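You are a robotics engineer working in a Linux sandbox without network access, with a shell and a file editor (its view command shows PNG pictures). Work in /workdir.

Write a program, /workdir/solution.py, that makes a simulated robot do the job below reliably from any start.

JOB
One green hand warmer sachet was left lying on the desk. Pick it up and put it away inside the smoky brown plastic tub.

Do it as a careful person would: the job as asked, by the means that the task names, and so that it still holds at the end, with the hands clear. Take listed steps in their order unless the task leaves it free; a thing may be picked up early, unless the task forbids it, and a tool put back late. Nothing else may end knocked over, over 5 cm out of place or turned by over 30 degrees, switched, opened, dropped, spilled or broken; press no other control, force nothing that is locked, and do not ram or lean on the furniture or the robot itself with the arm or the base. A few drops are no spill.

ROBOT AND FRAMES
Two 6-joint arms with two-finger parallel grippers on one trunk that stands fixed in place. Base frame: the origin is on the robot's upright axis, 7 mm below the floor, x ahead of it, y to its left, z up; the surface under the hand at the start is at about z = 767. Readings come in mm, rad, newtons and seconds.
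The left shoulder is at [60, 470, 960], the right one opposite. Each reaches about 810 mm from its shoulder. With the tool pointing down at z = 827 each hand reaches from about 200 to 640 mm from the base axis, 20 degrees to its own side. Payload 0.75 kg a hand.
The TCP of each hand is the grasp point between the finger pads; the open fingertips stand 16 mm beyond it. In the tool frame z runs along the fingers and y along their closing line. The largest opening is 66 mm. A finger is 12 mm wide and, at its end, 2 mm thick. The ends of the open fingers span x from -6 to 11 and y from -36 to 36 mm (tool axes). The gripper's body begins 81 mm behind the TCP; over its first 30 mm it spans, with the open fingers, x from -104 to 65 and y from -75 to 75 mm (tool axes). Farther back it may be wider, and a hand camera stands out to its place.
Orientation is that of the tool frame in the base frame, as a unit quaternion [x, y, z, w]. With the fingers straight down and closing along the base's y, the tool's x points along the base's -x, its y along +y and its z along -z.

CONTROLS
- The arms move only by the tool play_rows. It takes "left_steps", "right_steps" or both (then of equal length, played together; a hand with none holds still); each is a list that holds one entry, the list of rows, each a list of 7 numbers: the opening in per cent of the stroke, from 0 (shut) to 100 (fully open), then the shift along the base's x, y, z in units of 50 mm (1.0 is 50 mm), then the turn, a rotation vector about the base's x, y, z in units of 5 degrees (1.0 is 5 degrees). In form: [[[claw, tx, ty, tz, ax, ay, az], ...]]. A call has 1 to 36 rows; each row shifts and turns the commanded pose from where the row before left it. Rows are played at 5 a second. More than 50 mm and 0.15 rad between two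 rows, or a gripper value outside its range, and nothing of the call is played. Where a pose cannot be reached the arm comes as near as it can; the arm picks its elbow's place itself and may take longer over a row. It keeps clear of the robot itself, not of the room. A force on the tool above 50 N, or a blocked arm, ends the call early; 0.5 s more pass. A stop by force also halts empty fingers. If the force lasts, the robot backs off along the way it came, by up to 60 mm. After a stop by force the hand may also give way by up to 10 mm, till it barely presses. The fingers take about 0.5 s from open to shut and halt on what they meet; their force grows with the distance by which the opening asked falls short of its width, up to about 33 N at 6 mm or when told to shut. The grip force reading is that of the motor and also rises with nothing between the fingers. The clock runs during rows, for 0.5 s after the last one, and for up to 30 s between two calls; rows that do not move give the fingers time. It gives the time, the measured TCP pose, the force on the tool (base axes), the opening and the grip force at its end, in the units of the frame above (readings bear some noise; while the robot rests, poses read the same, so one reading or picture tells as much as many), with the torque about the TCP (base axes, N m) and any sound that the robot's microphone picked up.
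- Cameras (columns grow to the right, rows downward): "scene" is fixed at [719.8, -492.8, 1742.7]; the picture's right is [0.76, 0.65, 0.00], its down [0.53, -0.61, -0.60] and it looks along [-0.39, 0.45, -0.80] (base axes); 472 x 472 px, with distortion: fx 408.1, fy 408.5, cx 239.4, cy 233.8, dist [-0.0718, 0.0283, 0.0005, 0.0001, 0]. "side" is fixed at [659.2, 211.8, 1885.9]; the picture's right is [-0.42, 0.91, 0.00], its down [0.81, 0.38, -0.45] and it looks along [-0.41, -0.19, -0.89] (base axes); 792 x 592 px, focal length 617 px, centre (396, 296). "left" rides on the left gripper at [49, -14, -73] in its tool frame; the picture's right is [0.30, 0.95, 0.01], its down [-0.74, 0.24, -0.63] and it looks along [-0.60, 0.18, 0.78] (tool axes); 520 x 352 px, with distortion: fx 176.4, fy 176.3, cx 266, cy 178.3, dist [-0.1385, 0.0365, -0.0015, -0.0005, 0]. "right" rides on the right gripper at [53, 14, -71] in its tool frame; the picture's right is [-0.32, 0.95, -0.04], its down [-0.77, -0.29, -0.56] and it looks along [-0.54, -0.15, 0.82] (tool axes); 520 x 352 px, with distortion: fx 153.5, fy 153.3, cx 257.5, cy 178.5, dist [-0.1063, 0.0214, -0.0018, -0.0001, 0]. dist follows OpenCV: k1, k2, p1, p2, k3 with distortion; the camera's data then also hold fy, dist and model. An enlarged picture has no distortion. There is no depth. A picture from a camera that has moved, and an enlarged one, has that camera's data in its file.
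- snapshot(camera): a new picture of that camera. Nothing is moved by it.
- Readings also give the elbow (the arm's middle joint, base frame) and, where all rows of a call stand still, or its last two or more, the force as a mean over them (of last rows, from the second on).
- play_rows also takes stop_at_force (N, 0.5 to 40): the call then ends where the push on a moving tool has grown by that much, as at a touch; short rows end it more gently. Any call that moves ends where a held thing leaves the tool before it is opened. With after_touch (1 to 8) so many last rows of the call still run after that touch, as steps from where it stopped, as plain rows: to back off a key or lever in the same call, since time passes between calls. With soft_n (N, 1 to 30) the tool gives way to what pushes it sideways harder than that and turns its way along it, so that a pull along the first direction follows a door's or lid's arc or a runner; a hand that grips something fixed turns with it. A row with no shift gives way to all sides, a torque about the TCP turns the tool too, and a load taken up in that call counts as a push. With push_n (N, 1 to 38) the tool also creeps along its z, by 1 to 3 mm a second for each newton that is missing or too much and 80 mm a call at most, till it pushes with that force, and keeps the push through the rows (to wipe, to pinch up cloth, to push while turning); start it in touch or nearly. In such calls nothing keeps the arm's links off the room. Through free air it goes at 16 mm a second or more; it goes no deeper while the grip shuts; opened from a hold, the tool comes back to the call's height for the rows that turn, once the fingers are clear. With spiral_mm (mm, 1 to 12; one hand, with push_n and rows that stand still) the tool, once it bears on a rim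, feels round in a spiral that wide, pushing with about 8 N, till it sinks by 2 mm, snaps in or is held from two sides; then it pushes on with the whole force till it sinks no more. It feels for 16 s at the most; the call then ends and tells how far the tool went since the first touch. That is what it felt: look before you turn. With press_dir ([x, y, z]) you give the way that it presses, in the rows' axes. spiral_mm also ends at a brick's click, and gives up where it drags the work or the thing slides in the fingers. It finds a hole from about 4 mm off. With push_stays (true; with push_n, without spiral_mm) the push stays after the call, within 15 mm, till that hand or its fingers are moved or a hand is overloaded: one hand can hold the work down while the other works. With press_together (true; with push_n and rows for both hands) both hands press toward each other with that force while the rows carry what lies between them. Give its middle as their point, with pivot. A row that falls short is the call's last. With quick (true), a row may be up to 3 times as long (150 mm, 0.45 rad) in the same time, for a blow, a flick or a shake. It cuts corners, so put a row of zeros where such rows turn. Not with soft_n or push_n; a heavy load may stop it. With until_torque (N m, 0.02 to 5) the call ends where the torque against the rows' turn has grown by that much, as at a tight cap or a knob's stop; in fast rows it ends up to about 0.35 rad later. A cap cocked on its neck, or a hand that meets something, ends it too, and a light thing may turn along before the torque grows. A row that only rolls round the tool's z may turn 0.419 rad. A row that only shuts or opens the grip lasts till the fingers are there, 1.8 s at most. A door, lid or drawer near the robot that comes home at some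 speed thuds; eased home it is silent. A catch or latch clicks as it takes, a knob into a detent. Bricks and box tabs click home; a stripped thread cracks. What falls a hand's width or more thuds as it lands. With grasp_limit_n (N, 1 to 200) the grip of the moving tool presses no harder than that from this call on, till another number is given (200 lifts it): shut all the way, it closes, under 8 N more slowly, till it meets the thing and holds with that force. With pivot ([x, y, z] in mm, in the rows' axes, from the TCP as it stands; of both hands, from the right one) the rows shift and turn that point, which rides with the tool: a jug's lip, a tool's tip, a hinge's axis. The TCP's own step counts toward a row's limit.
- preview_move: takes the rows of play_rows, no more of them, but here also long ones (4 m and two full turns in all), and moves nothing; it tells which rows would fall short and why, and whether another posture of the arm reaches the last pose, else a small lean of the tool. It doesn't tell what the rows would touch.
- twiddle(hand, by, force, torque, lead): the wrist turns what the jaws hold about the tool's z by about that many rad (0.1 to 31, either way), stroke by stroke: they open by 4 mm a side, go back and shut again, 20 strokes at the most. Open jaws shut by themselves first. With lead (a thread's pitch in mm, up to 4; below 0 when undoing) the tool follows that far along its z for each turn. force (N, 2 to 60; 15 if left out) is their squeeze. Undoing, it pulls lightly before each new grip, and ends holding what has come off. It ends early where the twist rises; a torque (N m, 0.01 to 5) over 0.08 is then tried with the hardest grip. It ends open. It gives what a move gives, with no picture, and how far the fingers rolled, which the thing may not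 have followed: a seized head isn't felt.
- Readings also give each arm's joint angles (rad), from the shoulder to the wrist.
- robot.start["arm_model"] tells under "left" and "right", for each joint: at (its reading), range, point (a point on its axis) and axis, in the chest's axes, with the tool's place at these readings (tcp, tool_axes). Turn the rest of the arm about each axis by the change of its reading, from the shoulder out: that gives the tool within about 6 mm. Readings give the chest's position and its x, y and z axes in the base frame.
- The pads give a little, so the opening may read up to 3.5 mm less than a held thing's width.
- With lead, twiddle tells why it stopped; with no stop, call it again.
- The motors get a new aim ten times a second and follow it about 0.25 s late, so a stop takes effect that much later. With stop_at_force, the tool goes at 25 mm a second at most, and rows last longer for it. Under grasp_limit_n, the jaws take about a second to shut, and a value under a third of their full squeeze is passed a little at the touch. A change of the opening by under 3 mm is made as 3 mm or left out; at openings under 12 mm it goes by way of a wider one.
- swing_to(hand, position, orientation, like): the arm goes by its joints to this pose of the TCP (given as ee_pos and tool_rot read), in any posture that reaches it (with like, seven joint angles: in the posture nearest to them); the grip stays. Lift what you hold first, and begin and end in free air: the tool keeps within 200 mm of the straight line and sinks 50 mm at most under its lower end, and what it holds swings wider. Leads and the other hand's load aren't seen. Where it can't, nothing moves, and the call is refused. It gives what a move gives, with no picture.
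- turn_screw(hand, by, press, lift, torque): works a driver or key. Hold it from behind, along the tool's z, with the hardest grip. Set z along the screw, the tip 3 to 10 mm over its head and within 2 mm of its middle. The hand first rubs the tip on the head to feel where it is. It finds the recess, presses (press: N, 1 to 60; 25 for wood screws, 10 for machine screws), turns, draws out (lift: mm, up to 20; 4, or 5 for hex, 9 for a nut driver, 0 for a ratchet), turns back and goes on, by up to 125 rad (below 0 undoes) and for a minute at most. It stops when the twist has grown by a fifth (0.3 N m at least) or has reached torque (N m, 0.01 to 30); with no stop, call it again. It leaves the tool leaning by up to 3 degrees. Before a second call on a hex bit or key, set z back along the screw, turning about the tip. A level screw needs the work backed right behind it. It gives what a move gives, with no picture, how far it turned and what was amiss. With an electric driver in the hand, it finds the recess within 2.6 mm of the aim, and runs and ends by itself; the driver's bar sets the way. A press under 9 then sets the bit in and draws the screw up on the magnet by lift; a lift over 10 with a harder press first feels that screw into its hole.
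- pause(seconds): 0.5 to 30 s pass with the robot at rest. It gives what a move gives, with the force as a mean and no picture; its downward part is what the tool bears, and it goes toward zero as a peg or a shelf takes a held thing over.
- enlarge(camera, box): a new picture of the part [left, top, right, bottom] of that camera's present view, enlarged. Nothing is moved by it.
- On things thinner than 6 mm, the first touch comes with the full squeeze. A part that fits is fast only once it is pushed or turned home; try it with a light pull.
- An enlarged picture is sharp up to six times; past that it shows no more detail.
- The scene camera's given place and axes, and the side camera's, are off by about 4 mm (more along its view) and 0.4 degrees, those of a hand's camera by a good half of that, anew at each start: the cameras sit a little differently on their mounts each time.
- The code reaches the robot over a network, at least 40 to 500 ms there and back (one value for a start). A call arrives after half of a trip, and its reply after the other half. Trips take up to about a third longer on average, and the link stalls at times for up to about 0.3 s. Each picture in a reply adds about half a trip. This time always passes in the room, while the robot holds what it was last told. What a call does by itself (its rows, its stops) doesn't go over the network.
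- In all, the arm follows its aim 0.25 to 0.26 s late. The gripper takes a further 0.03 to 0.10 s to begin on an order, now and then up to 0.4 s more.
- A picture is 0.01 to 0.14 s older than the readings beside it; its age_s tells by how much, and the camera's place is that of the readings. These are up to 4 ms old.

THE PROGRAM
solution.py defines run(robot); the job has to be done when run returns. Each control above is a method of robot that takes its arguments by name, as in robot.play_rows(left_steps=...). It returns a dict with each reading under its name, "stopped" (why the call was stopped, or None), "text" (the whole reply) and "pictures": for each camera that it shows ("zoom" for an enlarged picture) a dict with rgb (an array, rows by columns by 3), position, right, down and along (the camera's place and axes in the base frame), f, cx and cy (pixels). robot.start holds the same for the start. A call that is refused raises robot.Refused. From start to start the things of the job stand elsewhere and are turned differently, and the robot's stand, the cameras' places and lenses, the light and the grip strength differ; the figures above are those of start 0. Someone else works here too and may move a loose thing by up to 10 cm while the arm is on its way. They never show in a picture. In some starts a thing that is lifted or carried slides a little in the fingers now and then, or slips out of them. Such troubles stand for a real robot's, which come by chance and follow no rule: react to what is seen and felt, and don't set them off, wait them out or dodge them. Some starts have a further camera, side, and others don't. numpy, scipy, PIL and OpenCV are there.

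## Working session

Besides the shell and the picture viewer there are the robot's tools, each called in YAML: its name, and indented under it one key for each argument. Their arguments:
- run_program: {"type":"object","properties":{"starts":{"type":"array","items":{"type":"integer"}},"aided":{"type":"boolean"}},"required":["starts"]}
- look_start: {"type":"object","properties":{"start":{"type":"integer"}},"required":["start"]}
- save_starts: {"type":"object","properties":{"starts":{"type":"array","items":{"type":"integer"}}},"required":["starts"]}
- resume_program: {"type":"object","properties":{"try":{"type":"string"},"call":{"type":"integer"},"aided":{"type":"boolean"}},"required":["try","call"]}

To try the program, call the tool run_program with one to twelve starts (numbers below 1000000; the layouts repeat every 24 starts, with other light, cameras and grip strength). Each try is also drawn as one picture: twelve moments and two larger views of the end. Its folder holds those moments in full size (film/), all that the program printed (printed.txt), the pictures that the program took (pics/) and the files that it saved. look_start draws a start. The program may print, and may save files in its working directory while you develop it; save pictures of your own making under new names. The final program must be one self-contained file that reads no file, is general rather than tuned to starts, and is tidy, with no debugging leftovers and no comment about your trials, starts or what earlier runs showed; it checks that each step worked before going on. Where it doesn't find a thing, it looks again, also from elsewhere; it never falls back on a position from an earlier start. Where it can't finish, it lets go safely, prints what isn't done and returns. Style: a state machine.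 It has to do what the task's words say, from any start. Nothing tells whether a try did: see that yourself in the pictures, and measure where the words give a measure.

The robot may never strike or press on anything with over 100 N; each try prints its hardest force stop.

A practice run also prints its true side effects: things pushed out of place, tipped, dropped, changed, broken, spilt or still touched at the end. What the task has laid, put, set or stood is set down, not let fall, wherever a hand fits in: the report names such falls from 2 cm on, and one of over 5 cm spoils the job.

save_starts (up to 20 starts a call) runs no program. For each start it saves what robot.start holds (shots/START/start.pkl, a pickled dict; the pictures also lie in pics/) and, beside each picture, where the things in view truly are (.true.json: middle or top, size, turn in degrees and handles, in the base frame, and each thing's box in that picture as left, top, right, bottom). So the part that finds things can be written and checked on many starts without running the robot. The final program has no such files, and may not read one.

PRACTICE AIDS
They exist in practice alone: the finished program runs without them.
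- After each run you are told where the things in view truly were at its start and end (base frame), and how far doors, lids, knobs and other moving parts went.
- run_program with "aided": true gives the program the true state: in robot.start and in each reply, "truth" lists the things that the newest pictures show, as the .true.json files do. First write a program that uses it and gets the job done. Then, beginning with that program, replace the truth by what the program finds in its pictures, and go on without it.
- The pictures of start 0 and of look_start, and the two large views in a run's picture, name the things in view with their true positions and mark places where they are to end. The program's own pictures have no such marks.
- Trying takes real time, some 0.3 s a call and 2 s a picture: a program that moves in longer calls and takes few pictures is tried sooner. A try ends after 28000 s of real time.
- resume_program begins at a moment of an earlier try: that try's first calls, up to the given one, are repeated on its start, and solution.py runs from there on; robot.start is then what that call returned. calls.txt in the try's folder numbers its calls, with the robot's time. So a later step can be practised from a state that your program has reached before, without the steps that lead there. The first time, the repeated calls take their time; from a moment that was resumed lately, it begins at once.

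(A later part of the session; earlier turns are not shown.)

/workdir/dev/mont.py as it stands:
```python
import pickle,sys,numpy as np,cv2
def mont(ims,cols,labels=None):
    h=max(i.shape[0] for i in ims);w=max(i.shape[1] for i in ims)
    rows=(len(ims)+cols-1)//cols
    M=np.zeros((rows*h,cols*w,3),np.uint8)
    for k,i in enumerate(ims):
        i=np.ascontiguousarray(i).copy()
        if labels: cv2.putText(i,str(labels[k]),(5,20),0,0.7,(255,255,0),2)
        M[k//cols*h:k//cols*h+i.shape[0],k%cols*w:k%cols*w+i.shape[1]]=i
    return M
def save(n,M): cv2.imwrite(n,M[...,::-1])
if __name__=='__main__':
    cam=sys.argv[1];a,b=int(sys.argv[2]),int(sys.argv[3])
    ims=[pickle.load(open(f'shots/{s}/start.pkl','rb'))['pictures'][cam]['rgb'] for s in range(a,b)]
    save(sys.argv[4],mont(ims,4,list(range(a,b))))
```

View /workdir/dev/m1.png

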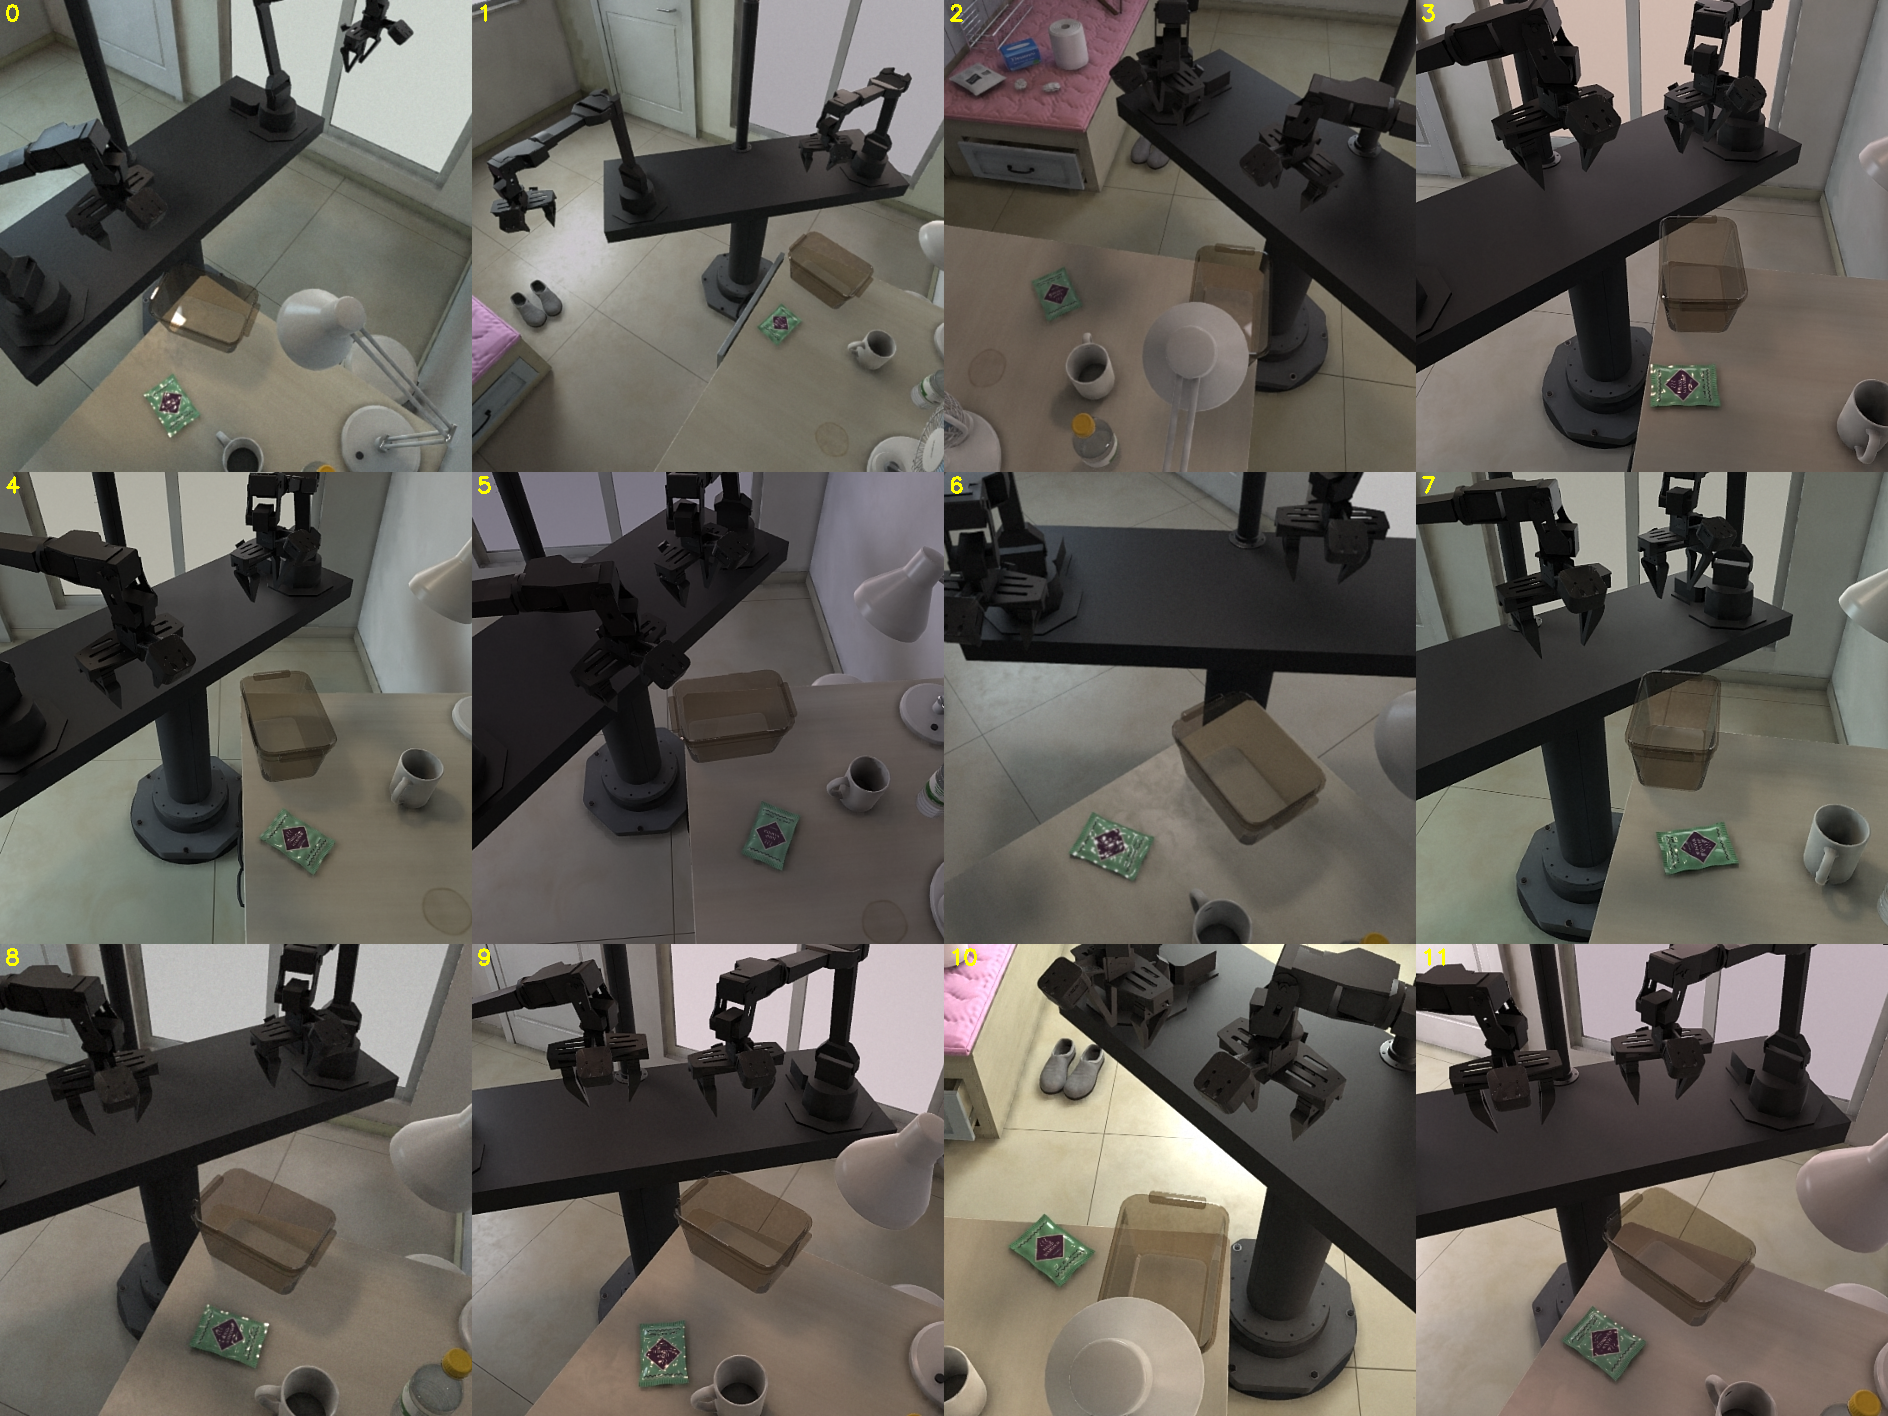

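View /workdir/dev/m2.png

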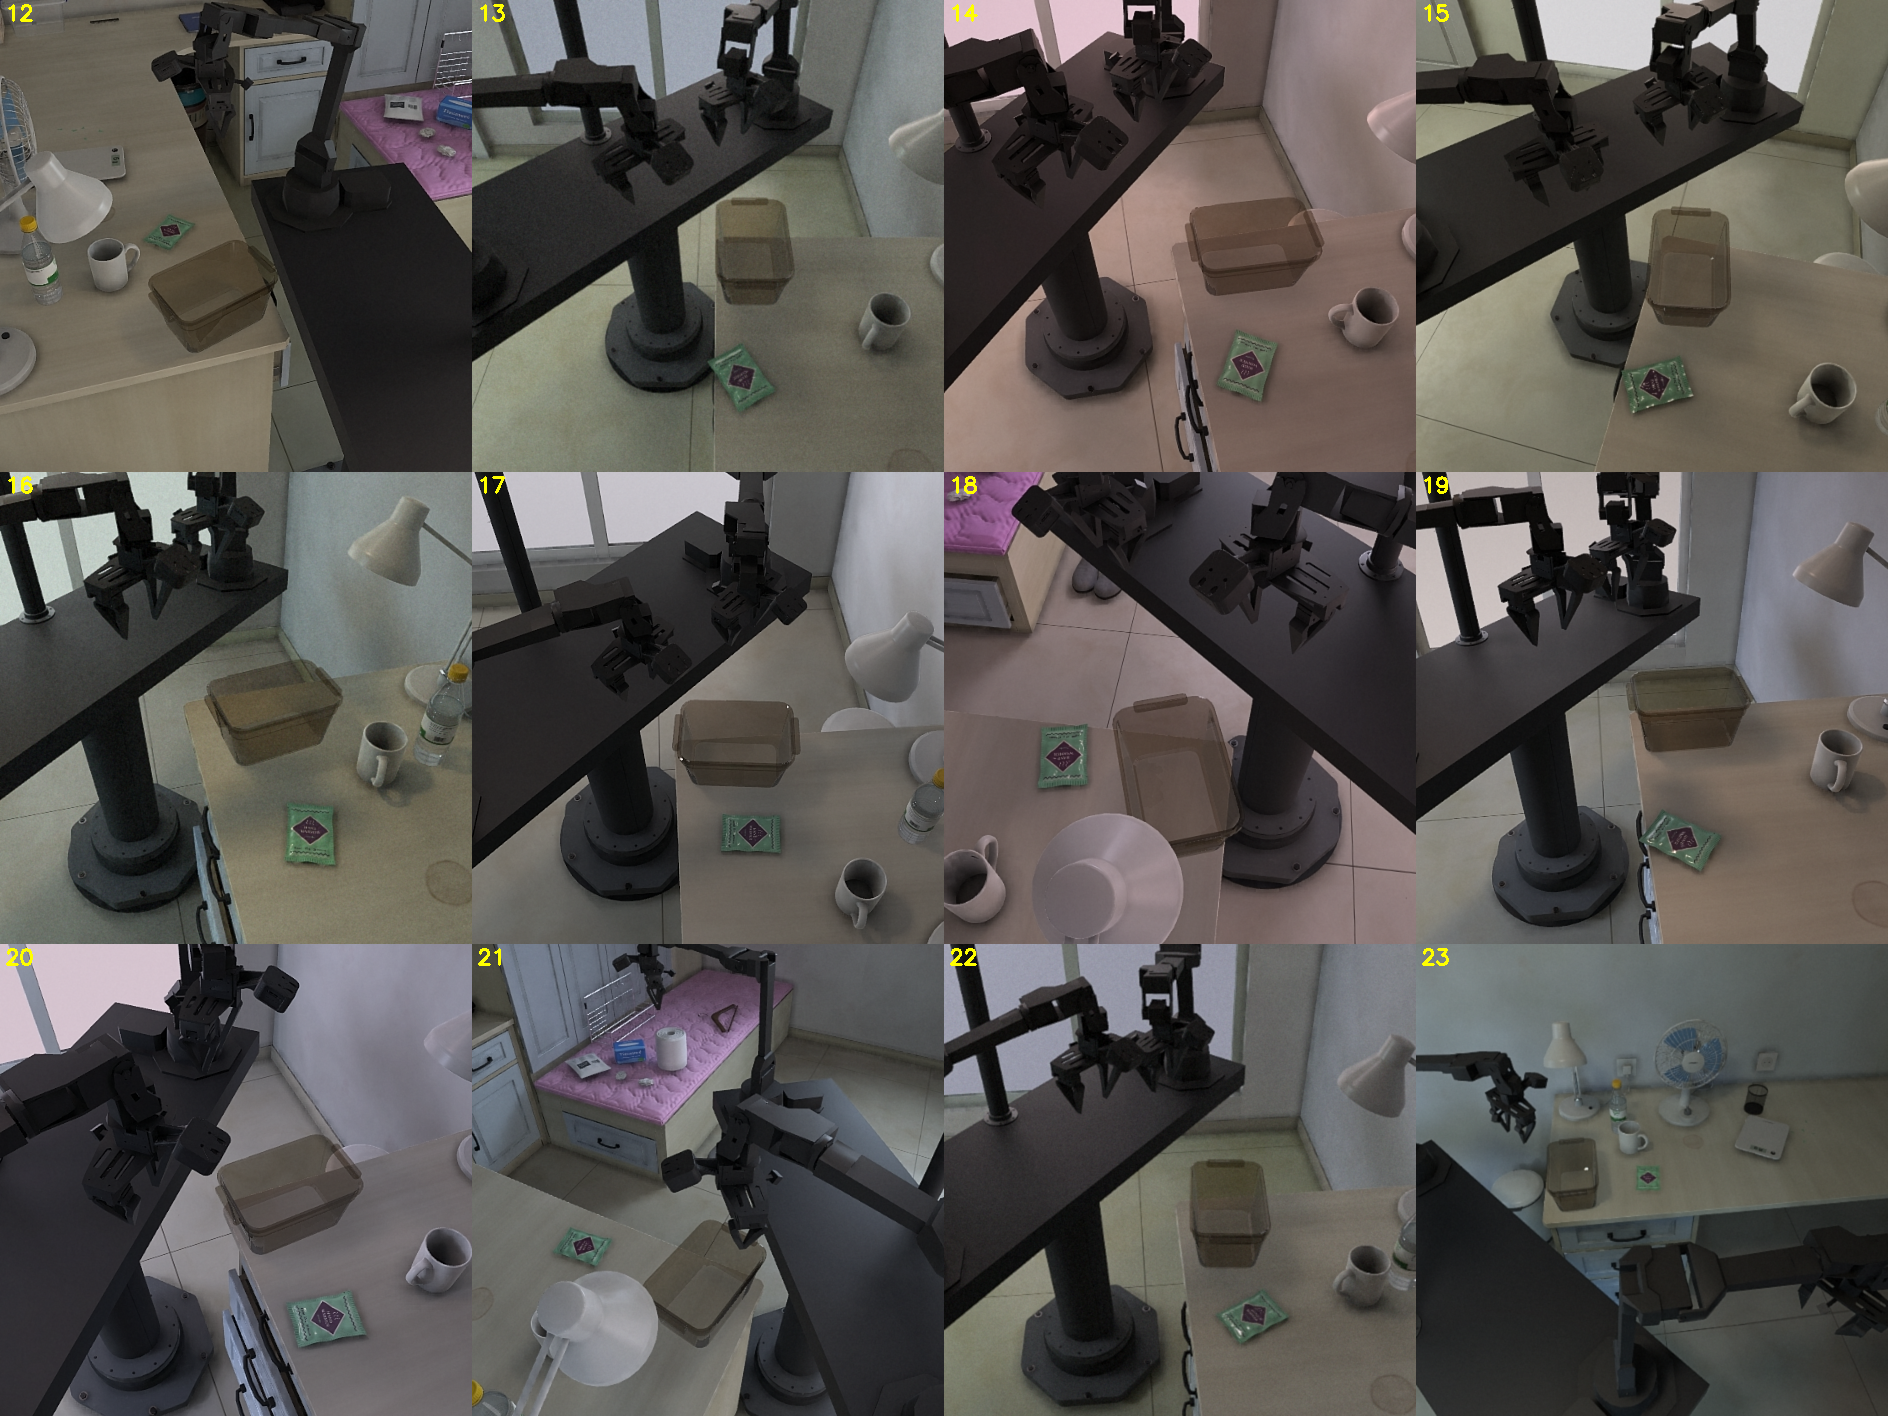

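View /workdir/dev/m3.png

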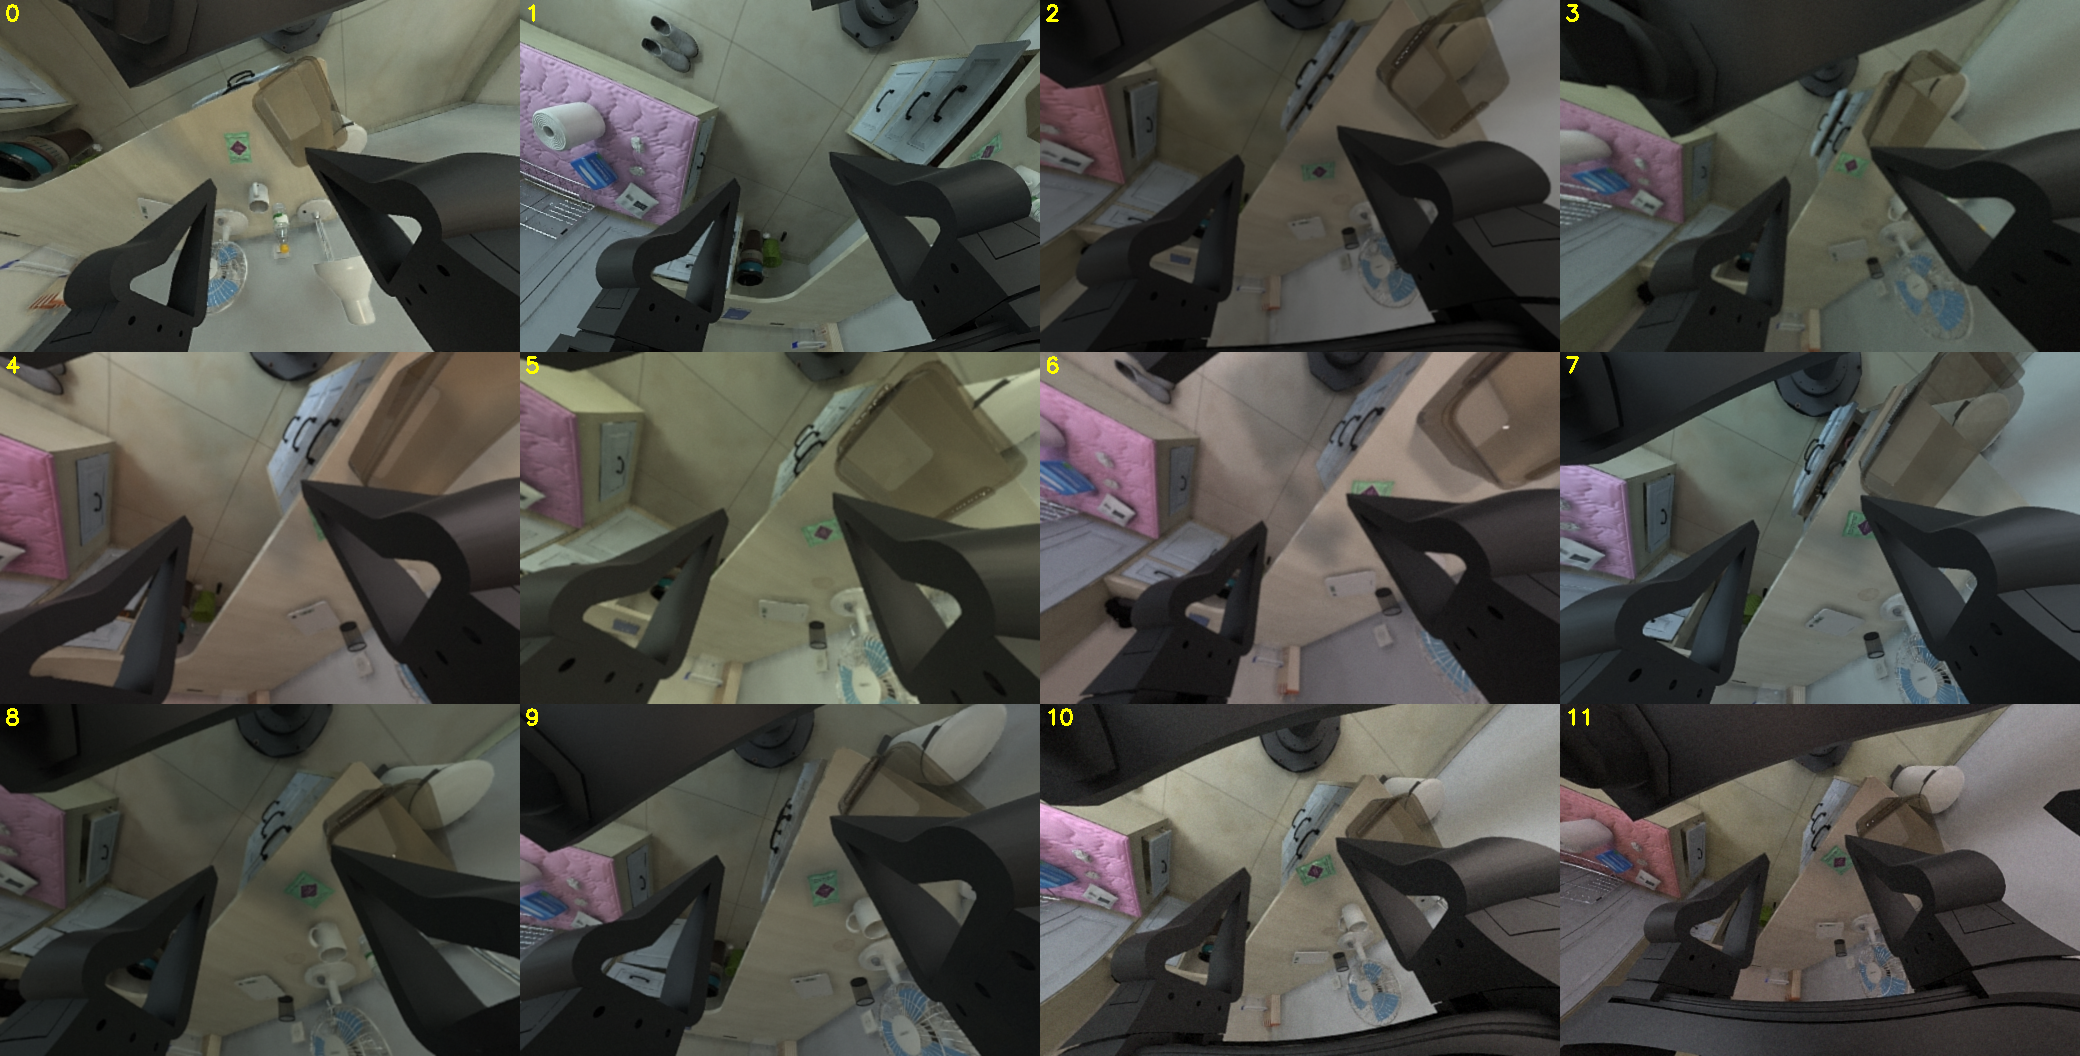

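```bash
cd /workdir; python3 - <<'E'
import json,pickle,glob,numpy as np
for s in range(40):
    d=pickle.load(open(f'/workdir/shots/{s}/start.pkl','rb'))
    T={}
    for f in glob.glob(f'/workdir/shots/{s}/pics/*.true.json'):
        for t in json.load(open(f))['things']: T[t['name']]=t
    a=T['hand warmer sachet'];b=T['smoky brown tub']
    dist=lambda c,y:int(np.hypot(c[0]-60,c[1]-y))
    print(s,len(d['pictures']),a['centre'],a['size'],a['yaw'],'R',dist(a['centre'],-470),'L',dist(a['centre'],470),'|',b['centre'],b['size'],b['yaw'],'R',dist(b['centre'],-470),'L',dist(b['centre'],470),[k for k in T if k not in('hand warmer sachet','smoky brown tub')])
E
python3 - <<'E'
import sys; sys.path.insert(0,'/workdir/dev')
from mont import *
ims=[cv2.resize(pickle.load(open(f'/workdir/shots/{s}/start.pkl','rb'))['pictures']['side']['rgb'],None,fx=.75,fy=.75,interpolation=cv2.INTER_AREA) for s in [1,2,9,12,13,16,21,23,26]]
save('/workdir/dev/m1.png',mont(ims,3,[1,2,9,12,13,16,21,23,26]))
E
```

```text
0 4 [446.0, -417.0, 771.0] [82.0, 118.0, 7.0] 78.0 R 389 L 967 | [368.0, -215.0, 828.0] [254.0, 150.0, 122.0] -160.0 R 399 L 751 []
1 4 [606.0, -99.0, 767.0] [82.0, 118.0, 7.0] 31.0 R 660 L 788 | [495.0, 87.0, 824.0] [254.0, 150.0, 122.0] 33.0 R 706 L 579 []
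2 4 [637.0, -190.0, 758.0] [82.0, 118.0, 7.0] -11.0 R 641 L 876 | [397.0, 112.0, 816.0] [254.0, 150.0, 122.0] -138.0 R 672 L 491 []
3 4 [488.0, -124.0, 761.0] [82.0, 118.0, 7.0] 141.0 R 550 L 732 | [353.0, 34.0, 819.0] [254.0, 150.0, 122.0] 139.0 R 582 L 525 []
4 4 [603.0, -202.0, 760.0] [82.0, 118.0, 7.0] 97.0 R 605 L 863 | [432.0, -48.0, 818.0] [254.0, 150.0, 122.0] -36.0 R 562 L 637 []
5 4 [615.0, -165.0, 772.0] [82.0, 118.0, 7.0] -166.0 R 633 L 843 | [418.0, -29.0, 830.0] [254.0, 150.0, 122.0] -134.0 R 568 L 614 []
6 4 [580.0, -242.0, 771.0] [82.0, 118.0, 7.0] 160.0 R 567 L 881 | [467.0, -32.0, 828.0] [254.0, 150.0, 122.0] 36.0 R 597 L 646 []
7 4 [542.0, -62.0, 762.0] [82.0, 118.0, 7.0] -27.0 R 631 L 717 | [351.0, 49.0, 820.0] [254.0, 150.0, 122.0] 135.0 R 595 L 511 []
8 4 [569.0, -98.0, 757.0] [82.0, 118.0, 7.0] 134.0 R 630 L 762 | [445.0, 32.0, 815.0] [254.0, 150.0, 122.0] 29.0 R 632 L 583 []
9 4 [579.0, -36.0, 761.0] [82.0, 118.0, 7.0] -98.0 R 676 L 724 | [401.0, 149.0, 819.0] [254.0, 150.0, 122.0] -141.0 R 706 L 468 []
10 4 [520.0, -122.0, 758.0] [82.0, 118.0, 7.0] -169.0 R 576 L 749 | [446.0, 72.0, 816.0] [254.0, 150.0, 122.0] -139.0 R 665 L 554 []
11 4 [496.0, -67.0, 767.0] [82.0, 118.0, 7.0] -53.0 R 593 L 691 | [415.0, 89.0, 825.0] [254.0, 150.0, 122.0] 32.0 R 662 L 520 []
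12 4 [401.0, -529.0, 759.0] [82.0, 118.0, 7.0] 140.0 R 346 L 1055 | [337.0, -221.0, 817.0] [254.0, 150.0, 122.0] 23.0 R 372 L 744 ['lid', 'mug']
13 4 [551.0, -186.0, 755.0] [82.0, 118.0, 7.0] -103.0 R 567 L 819 | [386.0, 12.0, 813.0] [254.0, 150.0, 122.0] 136.0 R 581 L 562 []
14 4 [610.0, -140.0, 767.0] [82.0, 118.0, 7.0] -171.0 R 641 L 821 | [517.0, 51.0, 825.0] [254.0, 150.0, 122.0] -141.0 R 693 L 620 []
15 4 [559.0, -177.0, 773.0] [82.0, 118.0, 7.0] 160.0 R 578 L 817 | [424.0, -4.0, 830.0] [254.0, 150.0, 122.0] 140.0 R 591 L 597 []
16 4 [648.0, -113.0, 754.0] [82.0, 118.0, 7.0] 29.0 R 687 L 828 | [471.0, 46.0, 812.0] [254.0, 150.0, 122.0] 57.0 R 659 L 590 []
17 4 [517.0, -37.0, 758.0] [82.0, 118.0, 7.0] -50.0 R 629 L 682 | [384.0, 66.0, 816.0] [254.0, 150.0, 122.0] 40.0 R 626 L 517 ['lid']
18 4 [489.0, -120.0, 755.0] [82.0, 118.0, 7.0] -37.0 R 553 L 729 | [406.0, 70.0, 813.0] [254.0, 150.0, 122.0] -121.0 R 641 L 528 []
19 4 [579.0, -206.0, 762.0] [82.0, 118.0, 7.0] -87.0 R 582 L 852 | [443.0, 48.0, 820.0] [254.0, 150.0, 122.0] -139.0 R 644 L 569 []
20 4 [524.0, -55.0, 769.0] [82.0, 118.0, 7.0] -59.0 R 622 L 700 | [397.0, 122.0, 826.0] [254.0, 150.0, 122.0] -135.0 R 681 L 484 []
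21 4 [609.0, -107.0, 773.0] [82.0, 118.0, 7.0] 59.0 R 658 L 796 | [355.0, 100.0, 830.0] [254.0, 150.0, 122.0] 42.0 R 641 L 473 ['mug', 'lid']
22 4 [634.0, -131.0, 772.0] [82.0, 118.0, 7.0] -23.0 R 666 L 831 | [478.0, 21.0, 830.0] [254.0, 150.0, 122.0] 125.0 R 644 L 613 []
23 4 [599.0, -51.0, 763.0] [82.0, 118.0, 7.0] 132.0 R 682 L 749 | [401.0, 91.0, 821.0] [254.0, 150.0, 122.0] 51.0 R 656 L 509 []
24 4 [446.0, -417.0, 771.0] [82.0, 118.0, 7.0] 78.0 R 389 L 967 | [368.0, -215.0, 828.0] [254.0, 150.0, 122.0] -160.0 R 399 L 751 []
25 4 [606.0, -99.0, 767.0] [82.0, 118.0, 7.0] 31.0 R 660 L 788 | [495.0, 87.0, 824.0] [254.0, 150.0, 122.0] 33.0 R 706 L 579 []
26 4 [637.0, -190.0, 758.0] [82.0, 118.0, 7.0] -11.0 R 641 L 876 | [397.0, 112.0, 816.0] [254.0, 150.0, 122.0] -138.0 R 672 L 491 ['lid']
27 4 [488.0, -124.0, 761.0] [82.0, 118.0, 7.0] 141.0 R 550 L 732 | [353.0, 34.0, 819.0] [254.0, 150.0, 122.0] 139.0 R 582 L 525 []
28 4 [603.0, -202.0, 760.0] [82.0, 118.0, 7.0] 97.0 R 605 L 863 | [432.0, -48.0, 818.0] [254.0, 150.0, 122.0] -36.0 R 562 L 637 []
29 4 [615.0, -165.0, 772.0] [82.0, 118.0, 7.0] -166.0 R 633 L 843 | [418.0, -29.0, 830.0] [254.0, 150.0, 122.0] -134.0 R 568 L 614 []
30 4 [580.0, -242.0, 771.0] [82.0, 118.0, 7.0] 160.0 R 567 L 881 | [467.0, -32.0, 828.0] [254.0, 150.0, 122.0] 36.0 R 597 L 646 []
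31 4 [542.0, -62.0, 762.0] [82.0, 118.0, 7.0] -27.0 R 631 L 717 | [351.0, 49.0, 820.0] [254.0, 150.0, 122.0] 135.0 R 595 L 511 []
32 4 [569.0, -98.0, 757.0] [82.0, 118.0, 7.0] 134.0 R 630 L 762 | [445.0, 32.0, 815.0] [254.0, 150.0, 122.0] 29.0 R 632 L 583 []
33 4 [579.0, -36.0, 761.0] [82.0, 118.0, 7.0] -98.0 R 676 L 724 | [401.0, 149.0, 819.0] [254.0, 150.0, 122.0] -141.0 R 706 L 468 []
34 4 [520.0, -122.0, 758.0] [82.0, 118.0, 7.0] -169.0 R 576 L 749 | [446.0, 72.0, 816.0] [254.0, 150.0, 122.0] -139.0 R 665 L 554 []
35 4 [496.0, -67.0, 767.0] [82.0, 118.0, 7.0] -53.0 R 593 L 691 | [415.0, 89.0, 825.0] [254.0, 150.0, 122.0] 32.0 R 662 L 520 []
36 4 [401.0, -529.0, 759.0] [82.0, 118.0, 7.0] 140.0 R 346 L 1055 | [337.0, -221.0, 817.0] [254.0, 150.0, 122.0] 23.0 R 372 L 744 ['mug', 'lid']
37 4 [551.0, -186.0, 755.0] [82.0, 118.0, 7.0] -103.0 R 567 L 819 | [386.0, 12.0, 813.0] [254.0, 150.0, 122.0] 136.0 R 581 L 562 []
38 4 [610.0, -140.0, 767.0] [82.0, 118.0, 7.0] -171.0 R 641 L 821 | [517.0, 51.0, 825.0] [254.0, 150.0, 122.0] -141.0 R 693 L 620 []
39 4 [559.0, -177.0, 773.0] [82.0, 118.0, 7.0] 160.0 R 578 L 817 | [424.0, -4.0, 830.0] [254.0, 150.0, 122.0] 140.0 R 591 L 597 []
```

View /workdir/dev/m1.png

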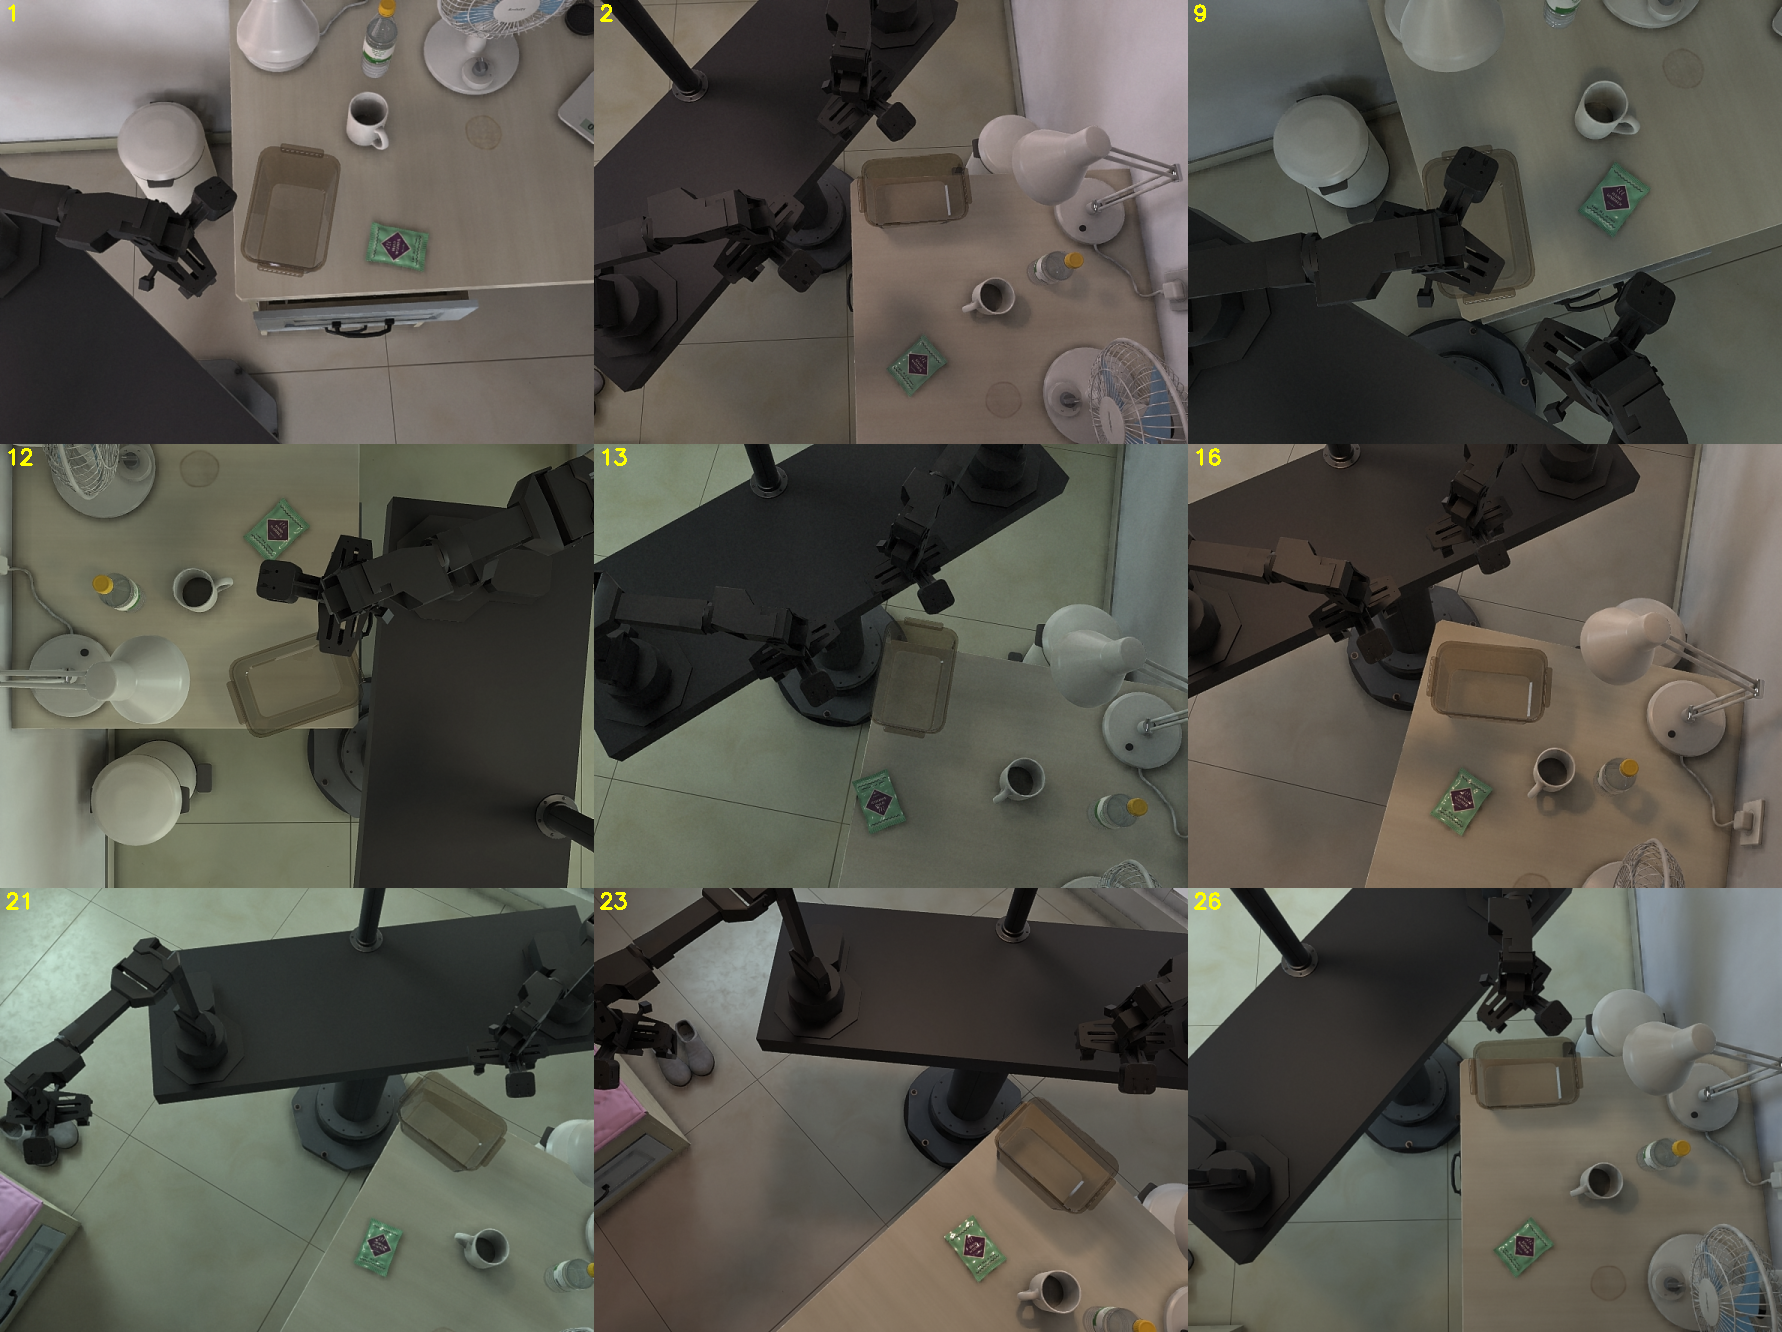

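```bash
cd /workdir; cat > dev/lib0.py <<'E'
import numpy as np, cv2, pickle
from scipy.spatial.transform import Rotation as Rot
np.set_printoptions(precision=1,suppress=True,linewidth=200)
def unit(v):
    v=np.asarray(v,float); return v/np.linalg.norm(v)
def project(p,P):
    d=np.atleast_2d(P)-p['position']
    z=d@p['along'];x=d@p['right']/z;y=d@p['down']/z
    if 'dist' in p:
        k1,k2,p1,p2,k3=p['dist'];r=x*x+y*y;g=1+k1*r+k2*r*r+k3*r**3
        x,y=x*g+2*p1*x*y+p2*(r+2*x*x),y*g+p1*(r+2*y*y)+2*p2*x*y
    return np.c_[p['cx']+p['f']*x,p['cy']+p.get('fy',p['f'])*y]
class B:
    def __init__(s,robot):
        s.r=robot;s.last=robot.start;s.truth={};s.note(robot.start);s.grip={'left':100,'right':100}
        s.cmd={h:s.pose(h) for h in('left','right')}
    def note(s,r):
        for t in r.get('truth',[]) or []:
            if isinstance(t,dict): s.truth[t['name']]=t
        if 'right_ee_pos' in r: s.last=r
        return r
    def pose(s,h): return np.array(s.last[h+'_ee_pos']),Rot.from_quat(s.last[h+'_tool_rot'])
    def show(s,h,tag=''):
        r=s.last;p,R=s.pose(h);t=s.truth.get('hand warmer sachet',{})
        print(tag,'t',r['time_s'],'pos',p,'err',p-s.cmd[h][0],'rerr',np.degrees((R*s.cmd[h][1].inv()).as_rotvec()),'F',r[h+'_force'],'w',r[h+'_width'],'gf',r[h+'_gripper_force'],'stop',r['stopped'],'| S',t.get('centre'),t.get('size'),t.get('yaw'),t.get('tilt'),t.get('foot_top_z'))
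    def go(s,h,p=None,R=None,grip=None,step=30,hold=1,tag='',**kw):
        p0,R0=s.cmd[h]
        p=p0 if p is None else np.array(p,float);R=R0 if R is None else R
        if grip is not None:s.grip[h]=grip
        d=p-p0;w=(R*R0.inv()).as_rotvec()
        n=int(max(1,np.ceil(np.linalg.norm(d)/step),np.ceil(np.linalg.norm(w)/.12)))
        rows=[[s.grip[h],*(d/n/50),*(np.degrees(w)/n/5)]]*n+[[s.grip[h],0,0,0,0,0,0]]*hold
        r=s.note(s.r.play_rows(**{h+'_steps':[[list(map(float,x)) for x in rows]]},**kw))
        s.cmd[h]=(p,R);s.show(h,tag)
        if r['stopped'] or 'push_n' in kw: s.cmd[h]=s.pose(h)
        return r
    def zoom(s,cam,P,half=60):
        u,v=project(s.r.start['pictures'][cam],P)[0]
        return s.note(s.r.enlarge(camera=cam,box=[int(u-half),int(v-half),int(u+half),int(v+half)]))
def tool(z,y):
    z=unit(z);y=unit(np.array(y,float)-z*(z@np.array(y,float)))
    return Rot.from_matrix(np.c_[np.cross(y,z),y,z])
E
cat dev/lib0.py - > solution.py <<'E'
def run(robot):
    b=B(robot);h='right'
    print(robot.start.get('truth'))
    t=b.truth['hand warmer sachet'];c=np.array(t['centre']);a=np.radians(t['yaw'])
    R=tool([0,0,-1],[np.cos(a),np.sin(a),0])
    b.zoom('side',c,50)
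    r=b.go(h,c+[0,0,150],R,tag='above');print(r['text']);print(list(r),list(r['pictures']))
    r=b.go(h,tag='still',hold=3)
    r=b.go(h,c+[0,0,50],R,tag='low')
    c=np.array(b.truth['hand warmer sachet']['centre'])
    r=b.go(h,c+[0,0,-10],R,tag='touch',step=4,stop_at_force=8);print(r['text'])
    b.zoom('side',c,50)
    r=b.go(h,tag='press',hold=6,push_n=8);print(r['text'])
    r=b.go(h,tag='pinch',grip=0,hold=8,push_n=8);print(r['text'])
    b.zoom('side',c,50)
    r=b.go(h,b.cmd[h][0]+[0,0,80],tag='lift',step=10)
    b.zoom('side',c,60);b.zoom('scene',c,60)
E
```

```text
(no output)
```

run_program:
  starts: [0]
  aided: true

```text
start 0: the program ran to its end; ended at 23 s after 12 calls; force stops 0; side effects: warmer is still touched; picture: runs/003_start0/film.png
truly, at the start (base frame, mm): hand warmer sachet middle [446.0, -417.0, 771.0], turned 78.0 degrees; smoky brown tub middle [368.0, -215.0, 828.0], turned -160.0 degrees
truly, at the end (base frame, mm): hand warmer sachet middle [440.0, -419.0, 829.0]; smoky brown tub middle [368.0, -215.0, 828.0], turned -160.0 degrees; mug middle [633.0, -405.0, 815.0], turned 175.0 degrees; side unit top drawer middle [485.0, -360.0, 626.0], slid to 0.0 (shut 0.0, open 360.0); water bottle middle [782.0, -346.0, 874.0], turned -47.0 degrees; lid middle [782.0, -346.0, 977.0], turned -47.0 degrees; desk fan speed dial middle [757.0, -623.0, 814.0], turned to 0.0 degrees (shut 0.0, open 120.0); side unit middle drawer middle [457.0, -362.0, 435.0], slid to 27.5 (shut 0.0, open 360.0); desk lamp middle [754.0, -192.0, 995.0], turned -86.0 degrees; desk lamp switch middle [829.0, -234.0, 789.0], slid to -0.0 (shut 0.0, open 2.0); desk fan middle [827.0, -618.0, 967.0], turned -86.0 degrees
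truly, parts that move: side unit top drawer slides from 0 (shut) to 360 (open) mm: 0 at the start, 0 to 0 on the way, 0 at the end; desk fan speed dial turns from 0 (shut) to 120 (open) degrees: 0 at the start, 0 to 0 on the way, 0 at the end; desk fan vanes turns from 0 (shut) to 180 (open) degrees: 0 at the start, 0 to 0 on the way, 0 at the end; desk lamp switch slides from 0 (shut) to 2 (open) mm: -0 at the start, -0 to -0 on the way, -0 at the end; side unit middle drawer slides from 0 (shut) to 360 (open) mm: 27.5 at the start, 27.5 to 27.5 on the way, 27.5 at the end
16]
chest position: [-0.0, 0.1, 960.1]
chest axes: [[1.0, 0.0, 0.0], [0.0, 1.0, 0.0], [0.0, 0.0, 1.0]]
stopped in row 12 (right hand): the force on the tool changed by as much as was asked; the commanded pose now lies on the row's line, as far along as the tool got
press t 12.6 pos [ 450.2 -416.1  785.2] err [ 4.2 -0.1 -1.2] rerr [ 0.2 -1.2 -0.3] F [-3.6, -1.9, 12.4] w 65.7 gf 0.1 stop None | S [451.0, -415.0, 771.0] None None None None
time_s: 12.6
left_ee_pos: [300.4, 470.3, 1158.1]
left_tool_rot: [0.0, 1.0, -0.001, -0.004]
left_force: [0.4, 1.3, 0.5]
left_mean force: [0.67, 1.17, 0.86]
left_wrist_torque: [0.01, 0.09, -0.01]
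left_width: 66.0
left_gripper_force: 0.0
left_joint angles: [-0.002, -0.337, 0.0, 1.587, 0.002, 1.899, -0.003]
left_elbow: [17.1, 469.7, 1263.0]
right_ee_pos: [450.2, -416.1, 785.2]
right_tool_rot: [0.108, 0.994, 0.007, 0.02]
right_force: [-3.6, -1.9, 12.4]
right_mean force: [-2.06, -0.64, 9.59]
right_wrist_torque: [0.34, -0.12, -0.03]
right_width: 65.7
right_gripper_force: 0.1
right_joint angles: [0.134, 0.443, 0.0, 1.955, 0.009, 0.702, 0.344]
right_elbow: [241.0, -445.0, 1206.1]
right joints allow a turn about the tool's z of: [2.618, -3.316]
chest position: [-0.1, 0.2, 960.1]
chest axes: [[1.0, 0.0, 0.0002], [0.0, 1.0, -0.0001], [-0.0002, 0.0001, 1.0]]
pinch t 19.9 pos [ 452.3 -414.7  785. ] err [ 2.1  1.4 -0.2] rerr [-0.  -0.3  0.1] F [-3.4, 0.7, 13.5] w 2.8 gf 6.6 stop None | S [452.0, -412.0, 776.0] None None None None
time_s: 19.9
left_ee_pos: [300.4, 470.3, 1158.1]
left_tool_rot: [0.0, 1.0, -0.001, -0.004]
left_force: [0.5, 0.8, 2.4]
left_mean force: [0.54, 1.18, 1.07]
left_wrist_torque: [-0.02, 0.08, -0.03]
left_width: 66.0
left_gripper_force: 0.1
left_joint angles: [-0.002, -0.337, 0.0, 1.587, 0.002, 1.899, -0.003]
left_elbow: [17.1, 469.7, 1263.0]
right_ee_pos: [452.3, -414.7, 785.0]
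right_tool_rot: [0.107, 0.994, 0.007, 0.023]
right_force: [-3.4, 0.7, 13.5]
right_mean force: [-2.67, 0.25, 12.45]
right_wrist_torque: [0.01, -0.26, 0.01]
right_width: 2.8
right_gripper_force: 6.6
right_joint angles: [0.14, 0.447, 0.0, 1.95, 0.005, 0.7, 0.347]
right_elbow: [240.8, -445.0, 1205.1]
right joints allow a turn about the tool's z of: [2.618, -3.316]
chest position: [-0.2, 0.3, 960.1]
chest axes: [[1.0, 0.0, 0.0002], [0.0, 1.0, -0.0002], [-0.0002, 0.0002, 1.0]]
lift t 22.7 pos [ 441.8 -416.7  843. ] err [-10.5  -2.  -22. ] rerr [-0.4  3.4  0. ] F [-1.7, 0.1, -9.5] w 1.9 gf 3.8 stop None | S [440.0, -419.0, 829.0] None None None None
```

```bash
cd /workdir; ls runs/003_start0 runs/003_start0/*/; cat runs/003_start0/calls.txt | cut -c1-200; grep -v '^left\|^right\|^chest\|^time' runs/003_start0/printed.txt
```

```text
runs/003_start0:
calls.txt
film
film.png
pics
printed.txt
solution.py

runs/003_start0/film/:
00_0s.png
01_0s.png
02_7s.png
03_7s.png
04_7s.png
05_13s.png
06_13s.png
07_20s.png
08_20s.png
09_20s.png
10_23s.png
11_23s.png

runs/003_start0/pics/:
000_left.json
000_left.png
000_right.json
000_right.png
000_scene.json
000_scene.png
000_side.json
000_side.png
001_zoom.json
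001_zoom.png
007_zoom.json
007_zoom.png
012_zoom.json
012_zoom.png
014_zoom.json
014_zoom.png
015_zoom.json
015_zoom.png
1 0.2 s enlarge
2 3.5 s play_rows
3 5.0 s play_rows
4 6.7 s play_rows
5 10.1 s play_rows
6 10.3 s enlarge
7 12.6 s play_rows
8 19.9 s play_rows
9 20.1 s enlarge
10 22.7 s play_rows
11 22.9 s enlarge
12 23.3 s enlarge
[{'name': 'hand warmer sachet', 'centre': [446.0, -417.0, 771.0], 'size': [82.0, 118.0, 7.0], 'yaw': 78.0, 'tilt': 0, 'foot_top_z': [767.0, 774.0]}, {'name': 'smoky brown tub', 'centre': [368.0, -215.0, 828.0], 'size': [254.0, 150.0, 122.0], 'yaw': -160.0, 'tilt': 0, 'foot_top_z': [767.0, 889.0]}]
above t 3.5 pos [ 443.2 -414.6  923.3] err [-2.8  2.4  2.3] rerr [ 0.3 -0.4 -0.2] F [2.0, 1.1, 6.9] w 66.0 gf 0.1 stop None | S [446.0, -417.0, 771.0] [82.0, 118.0, 7.0] 78.0 0 [767.0, 774.0]
['stopped', 'text', 'time_s', 'left_ee_pos', 'left_tool_rot', 'left_force', 'left_wrist_torque', 'left_width', 'left_gripper_force', 'left_joint angles', 'left_elbow', 'right_ee_pos', 'right_tool_rot', 'right_force', 'right_wrist_torque', 'right_width', 'right_gripper_force', 'right_joint angles', 'right_elbow', "right joints allow a turn about the tool's z of", 'chest position', 'chest axes', 'truth', 'pictures'] []
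still t 5.0 pos [ 443.3 -414.7  923.2] err [-2.7  2.3  2.2] rerr [ 0.3 -0.5 -0.2] F [0.6, 0.5, 6.1] w 66.0 gf 0.1 stop None | S [446.0, -417.0, 771.0] [82.0, 118.0, 7.0] 78.0 0 [767.0, 774.0]
low t 6.7 pos [ 442.6 -415.5  824.1] err [-3.4  1.5  3.1] rerr [ 0.3 -0.5 -0.2] F [3.9, 1.9, 5.4] w 66.0 gf 0.0 stop None | S [446.0, -417.0, 771.0] [82.0, 118.0, 7.0] 78.0 0 [767.0, 774.0]
touch t 10.1 pos [ 446.  -416.   786.4] err [ 0.   1.  25.4] rerr [ 0.3 -1.2 -0.1] F [2.7, 1.1, -0.9] w 66.0 gf 0.1 stop stopped in row 12 (right hand): the force on the tool changed by as much as was asked; the commanded pose now lies on the row's line, as far along as the tool got | S [448.0, -416.0, 771.0] None None None None
stopped in row 12 (right hand): the force on the tool changed by as much as was asked; the commanded pose now lies on the row's line, as far along as the tool got
press t 12.6 pos [ 450.2 -416.1  785.2] err [ 4.2 -0.1 -1.2] rerr [ 0.2 -1.2 -0.3] F [-3.6, -1.9, 12.4] w 65.7 gf 0.1 stop None | S [451.0, -415.0, 771.0] None None None None
pinch t 19.9 pos [ 452.3 -414.7  785. ] err [ 2.1  1.4 -0.2] rerr [-0.  -0.3  0.1] F [-3.4, 0.7, 13.5] w 2.8 gf 6.6 stop None | S [452.0, -412.0, 776.0] None None None None
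lift t 22.7 pos [ 441.8 -416.7  843. ] err [-10.5  -2.  -22. ] rerr [-0.4  3.4  0. ] F [-1.7, 0.1, -9.5] w 1.9 gf 3.8 stop None | S [440.0, -419.0, 829.0] None None None None
```

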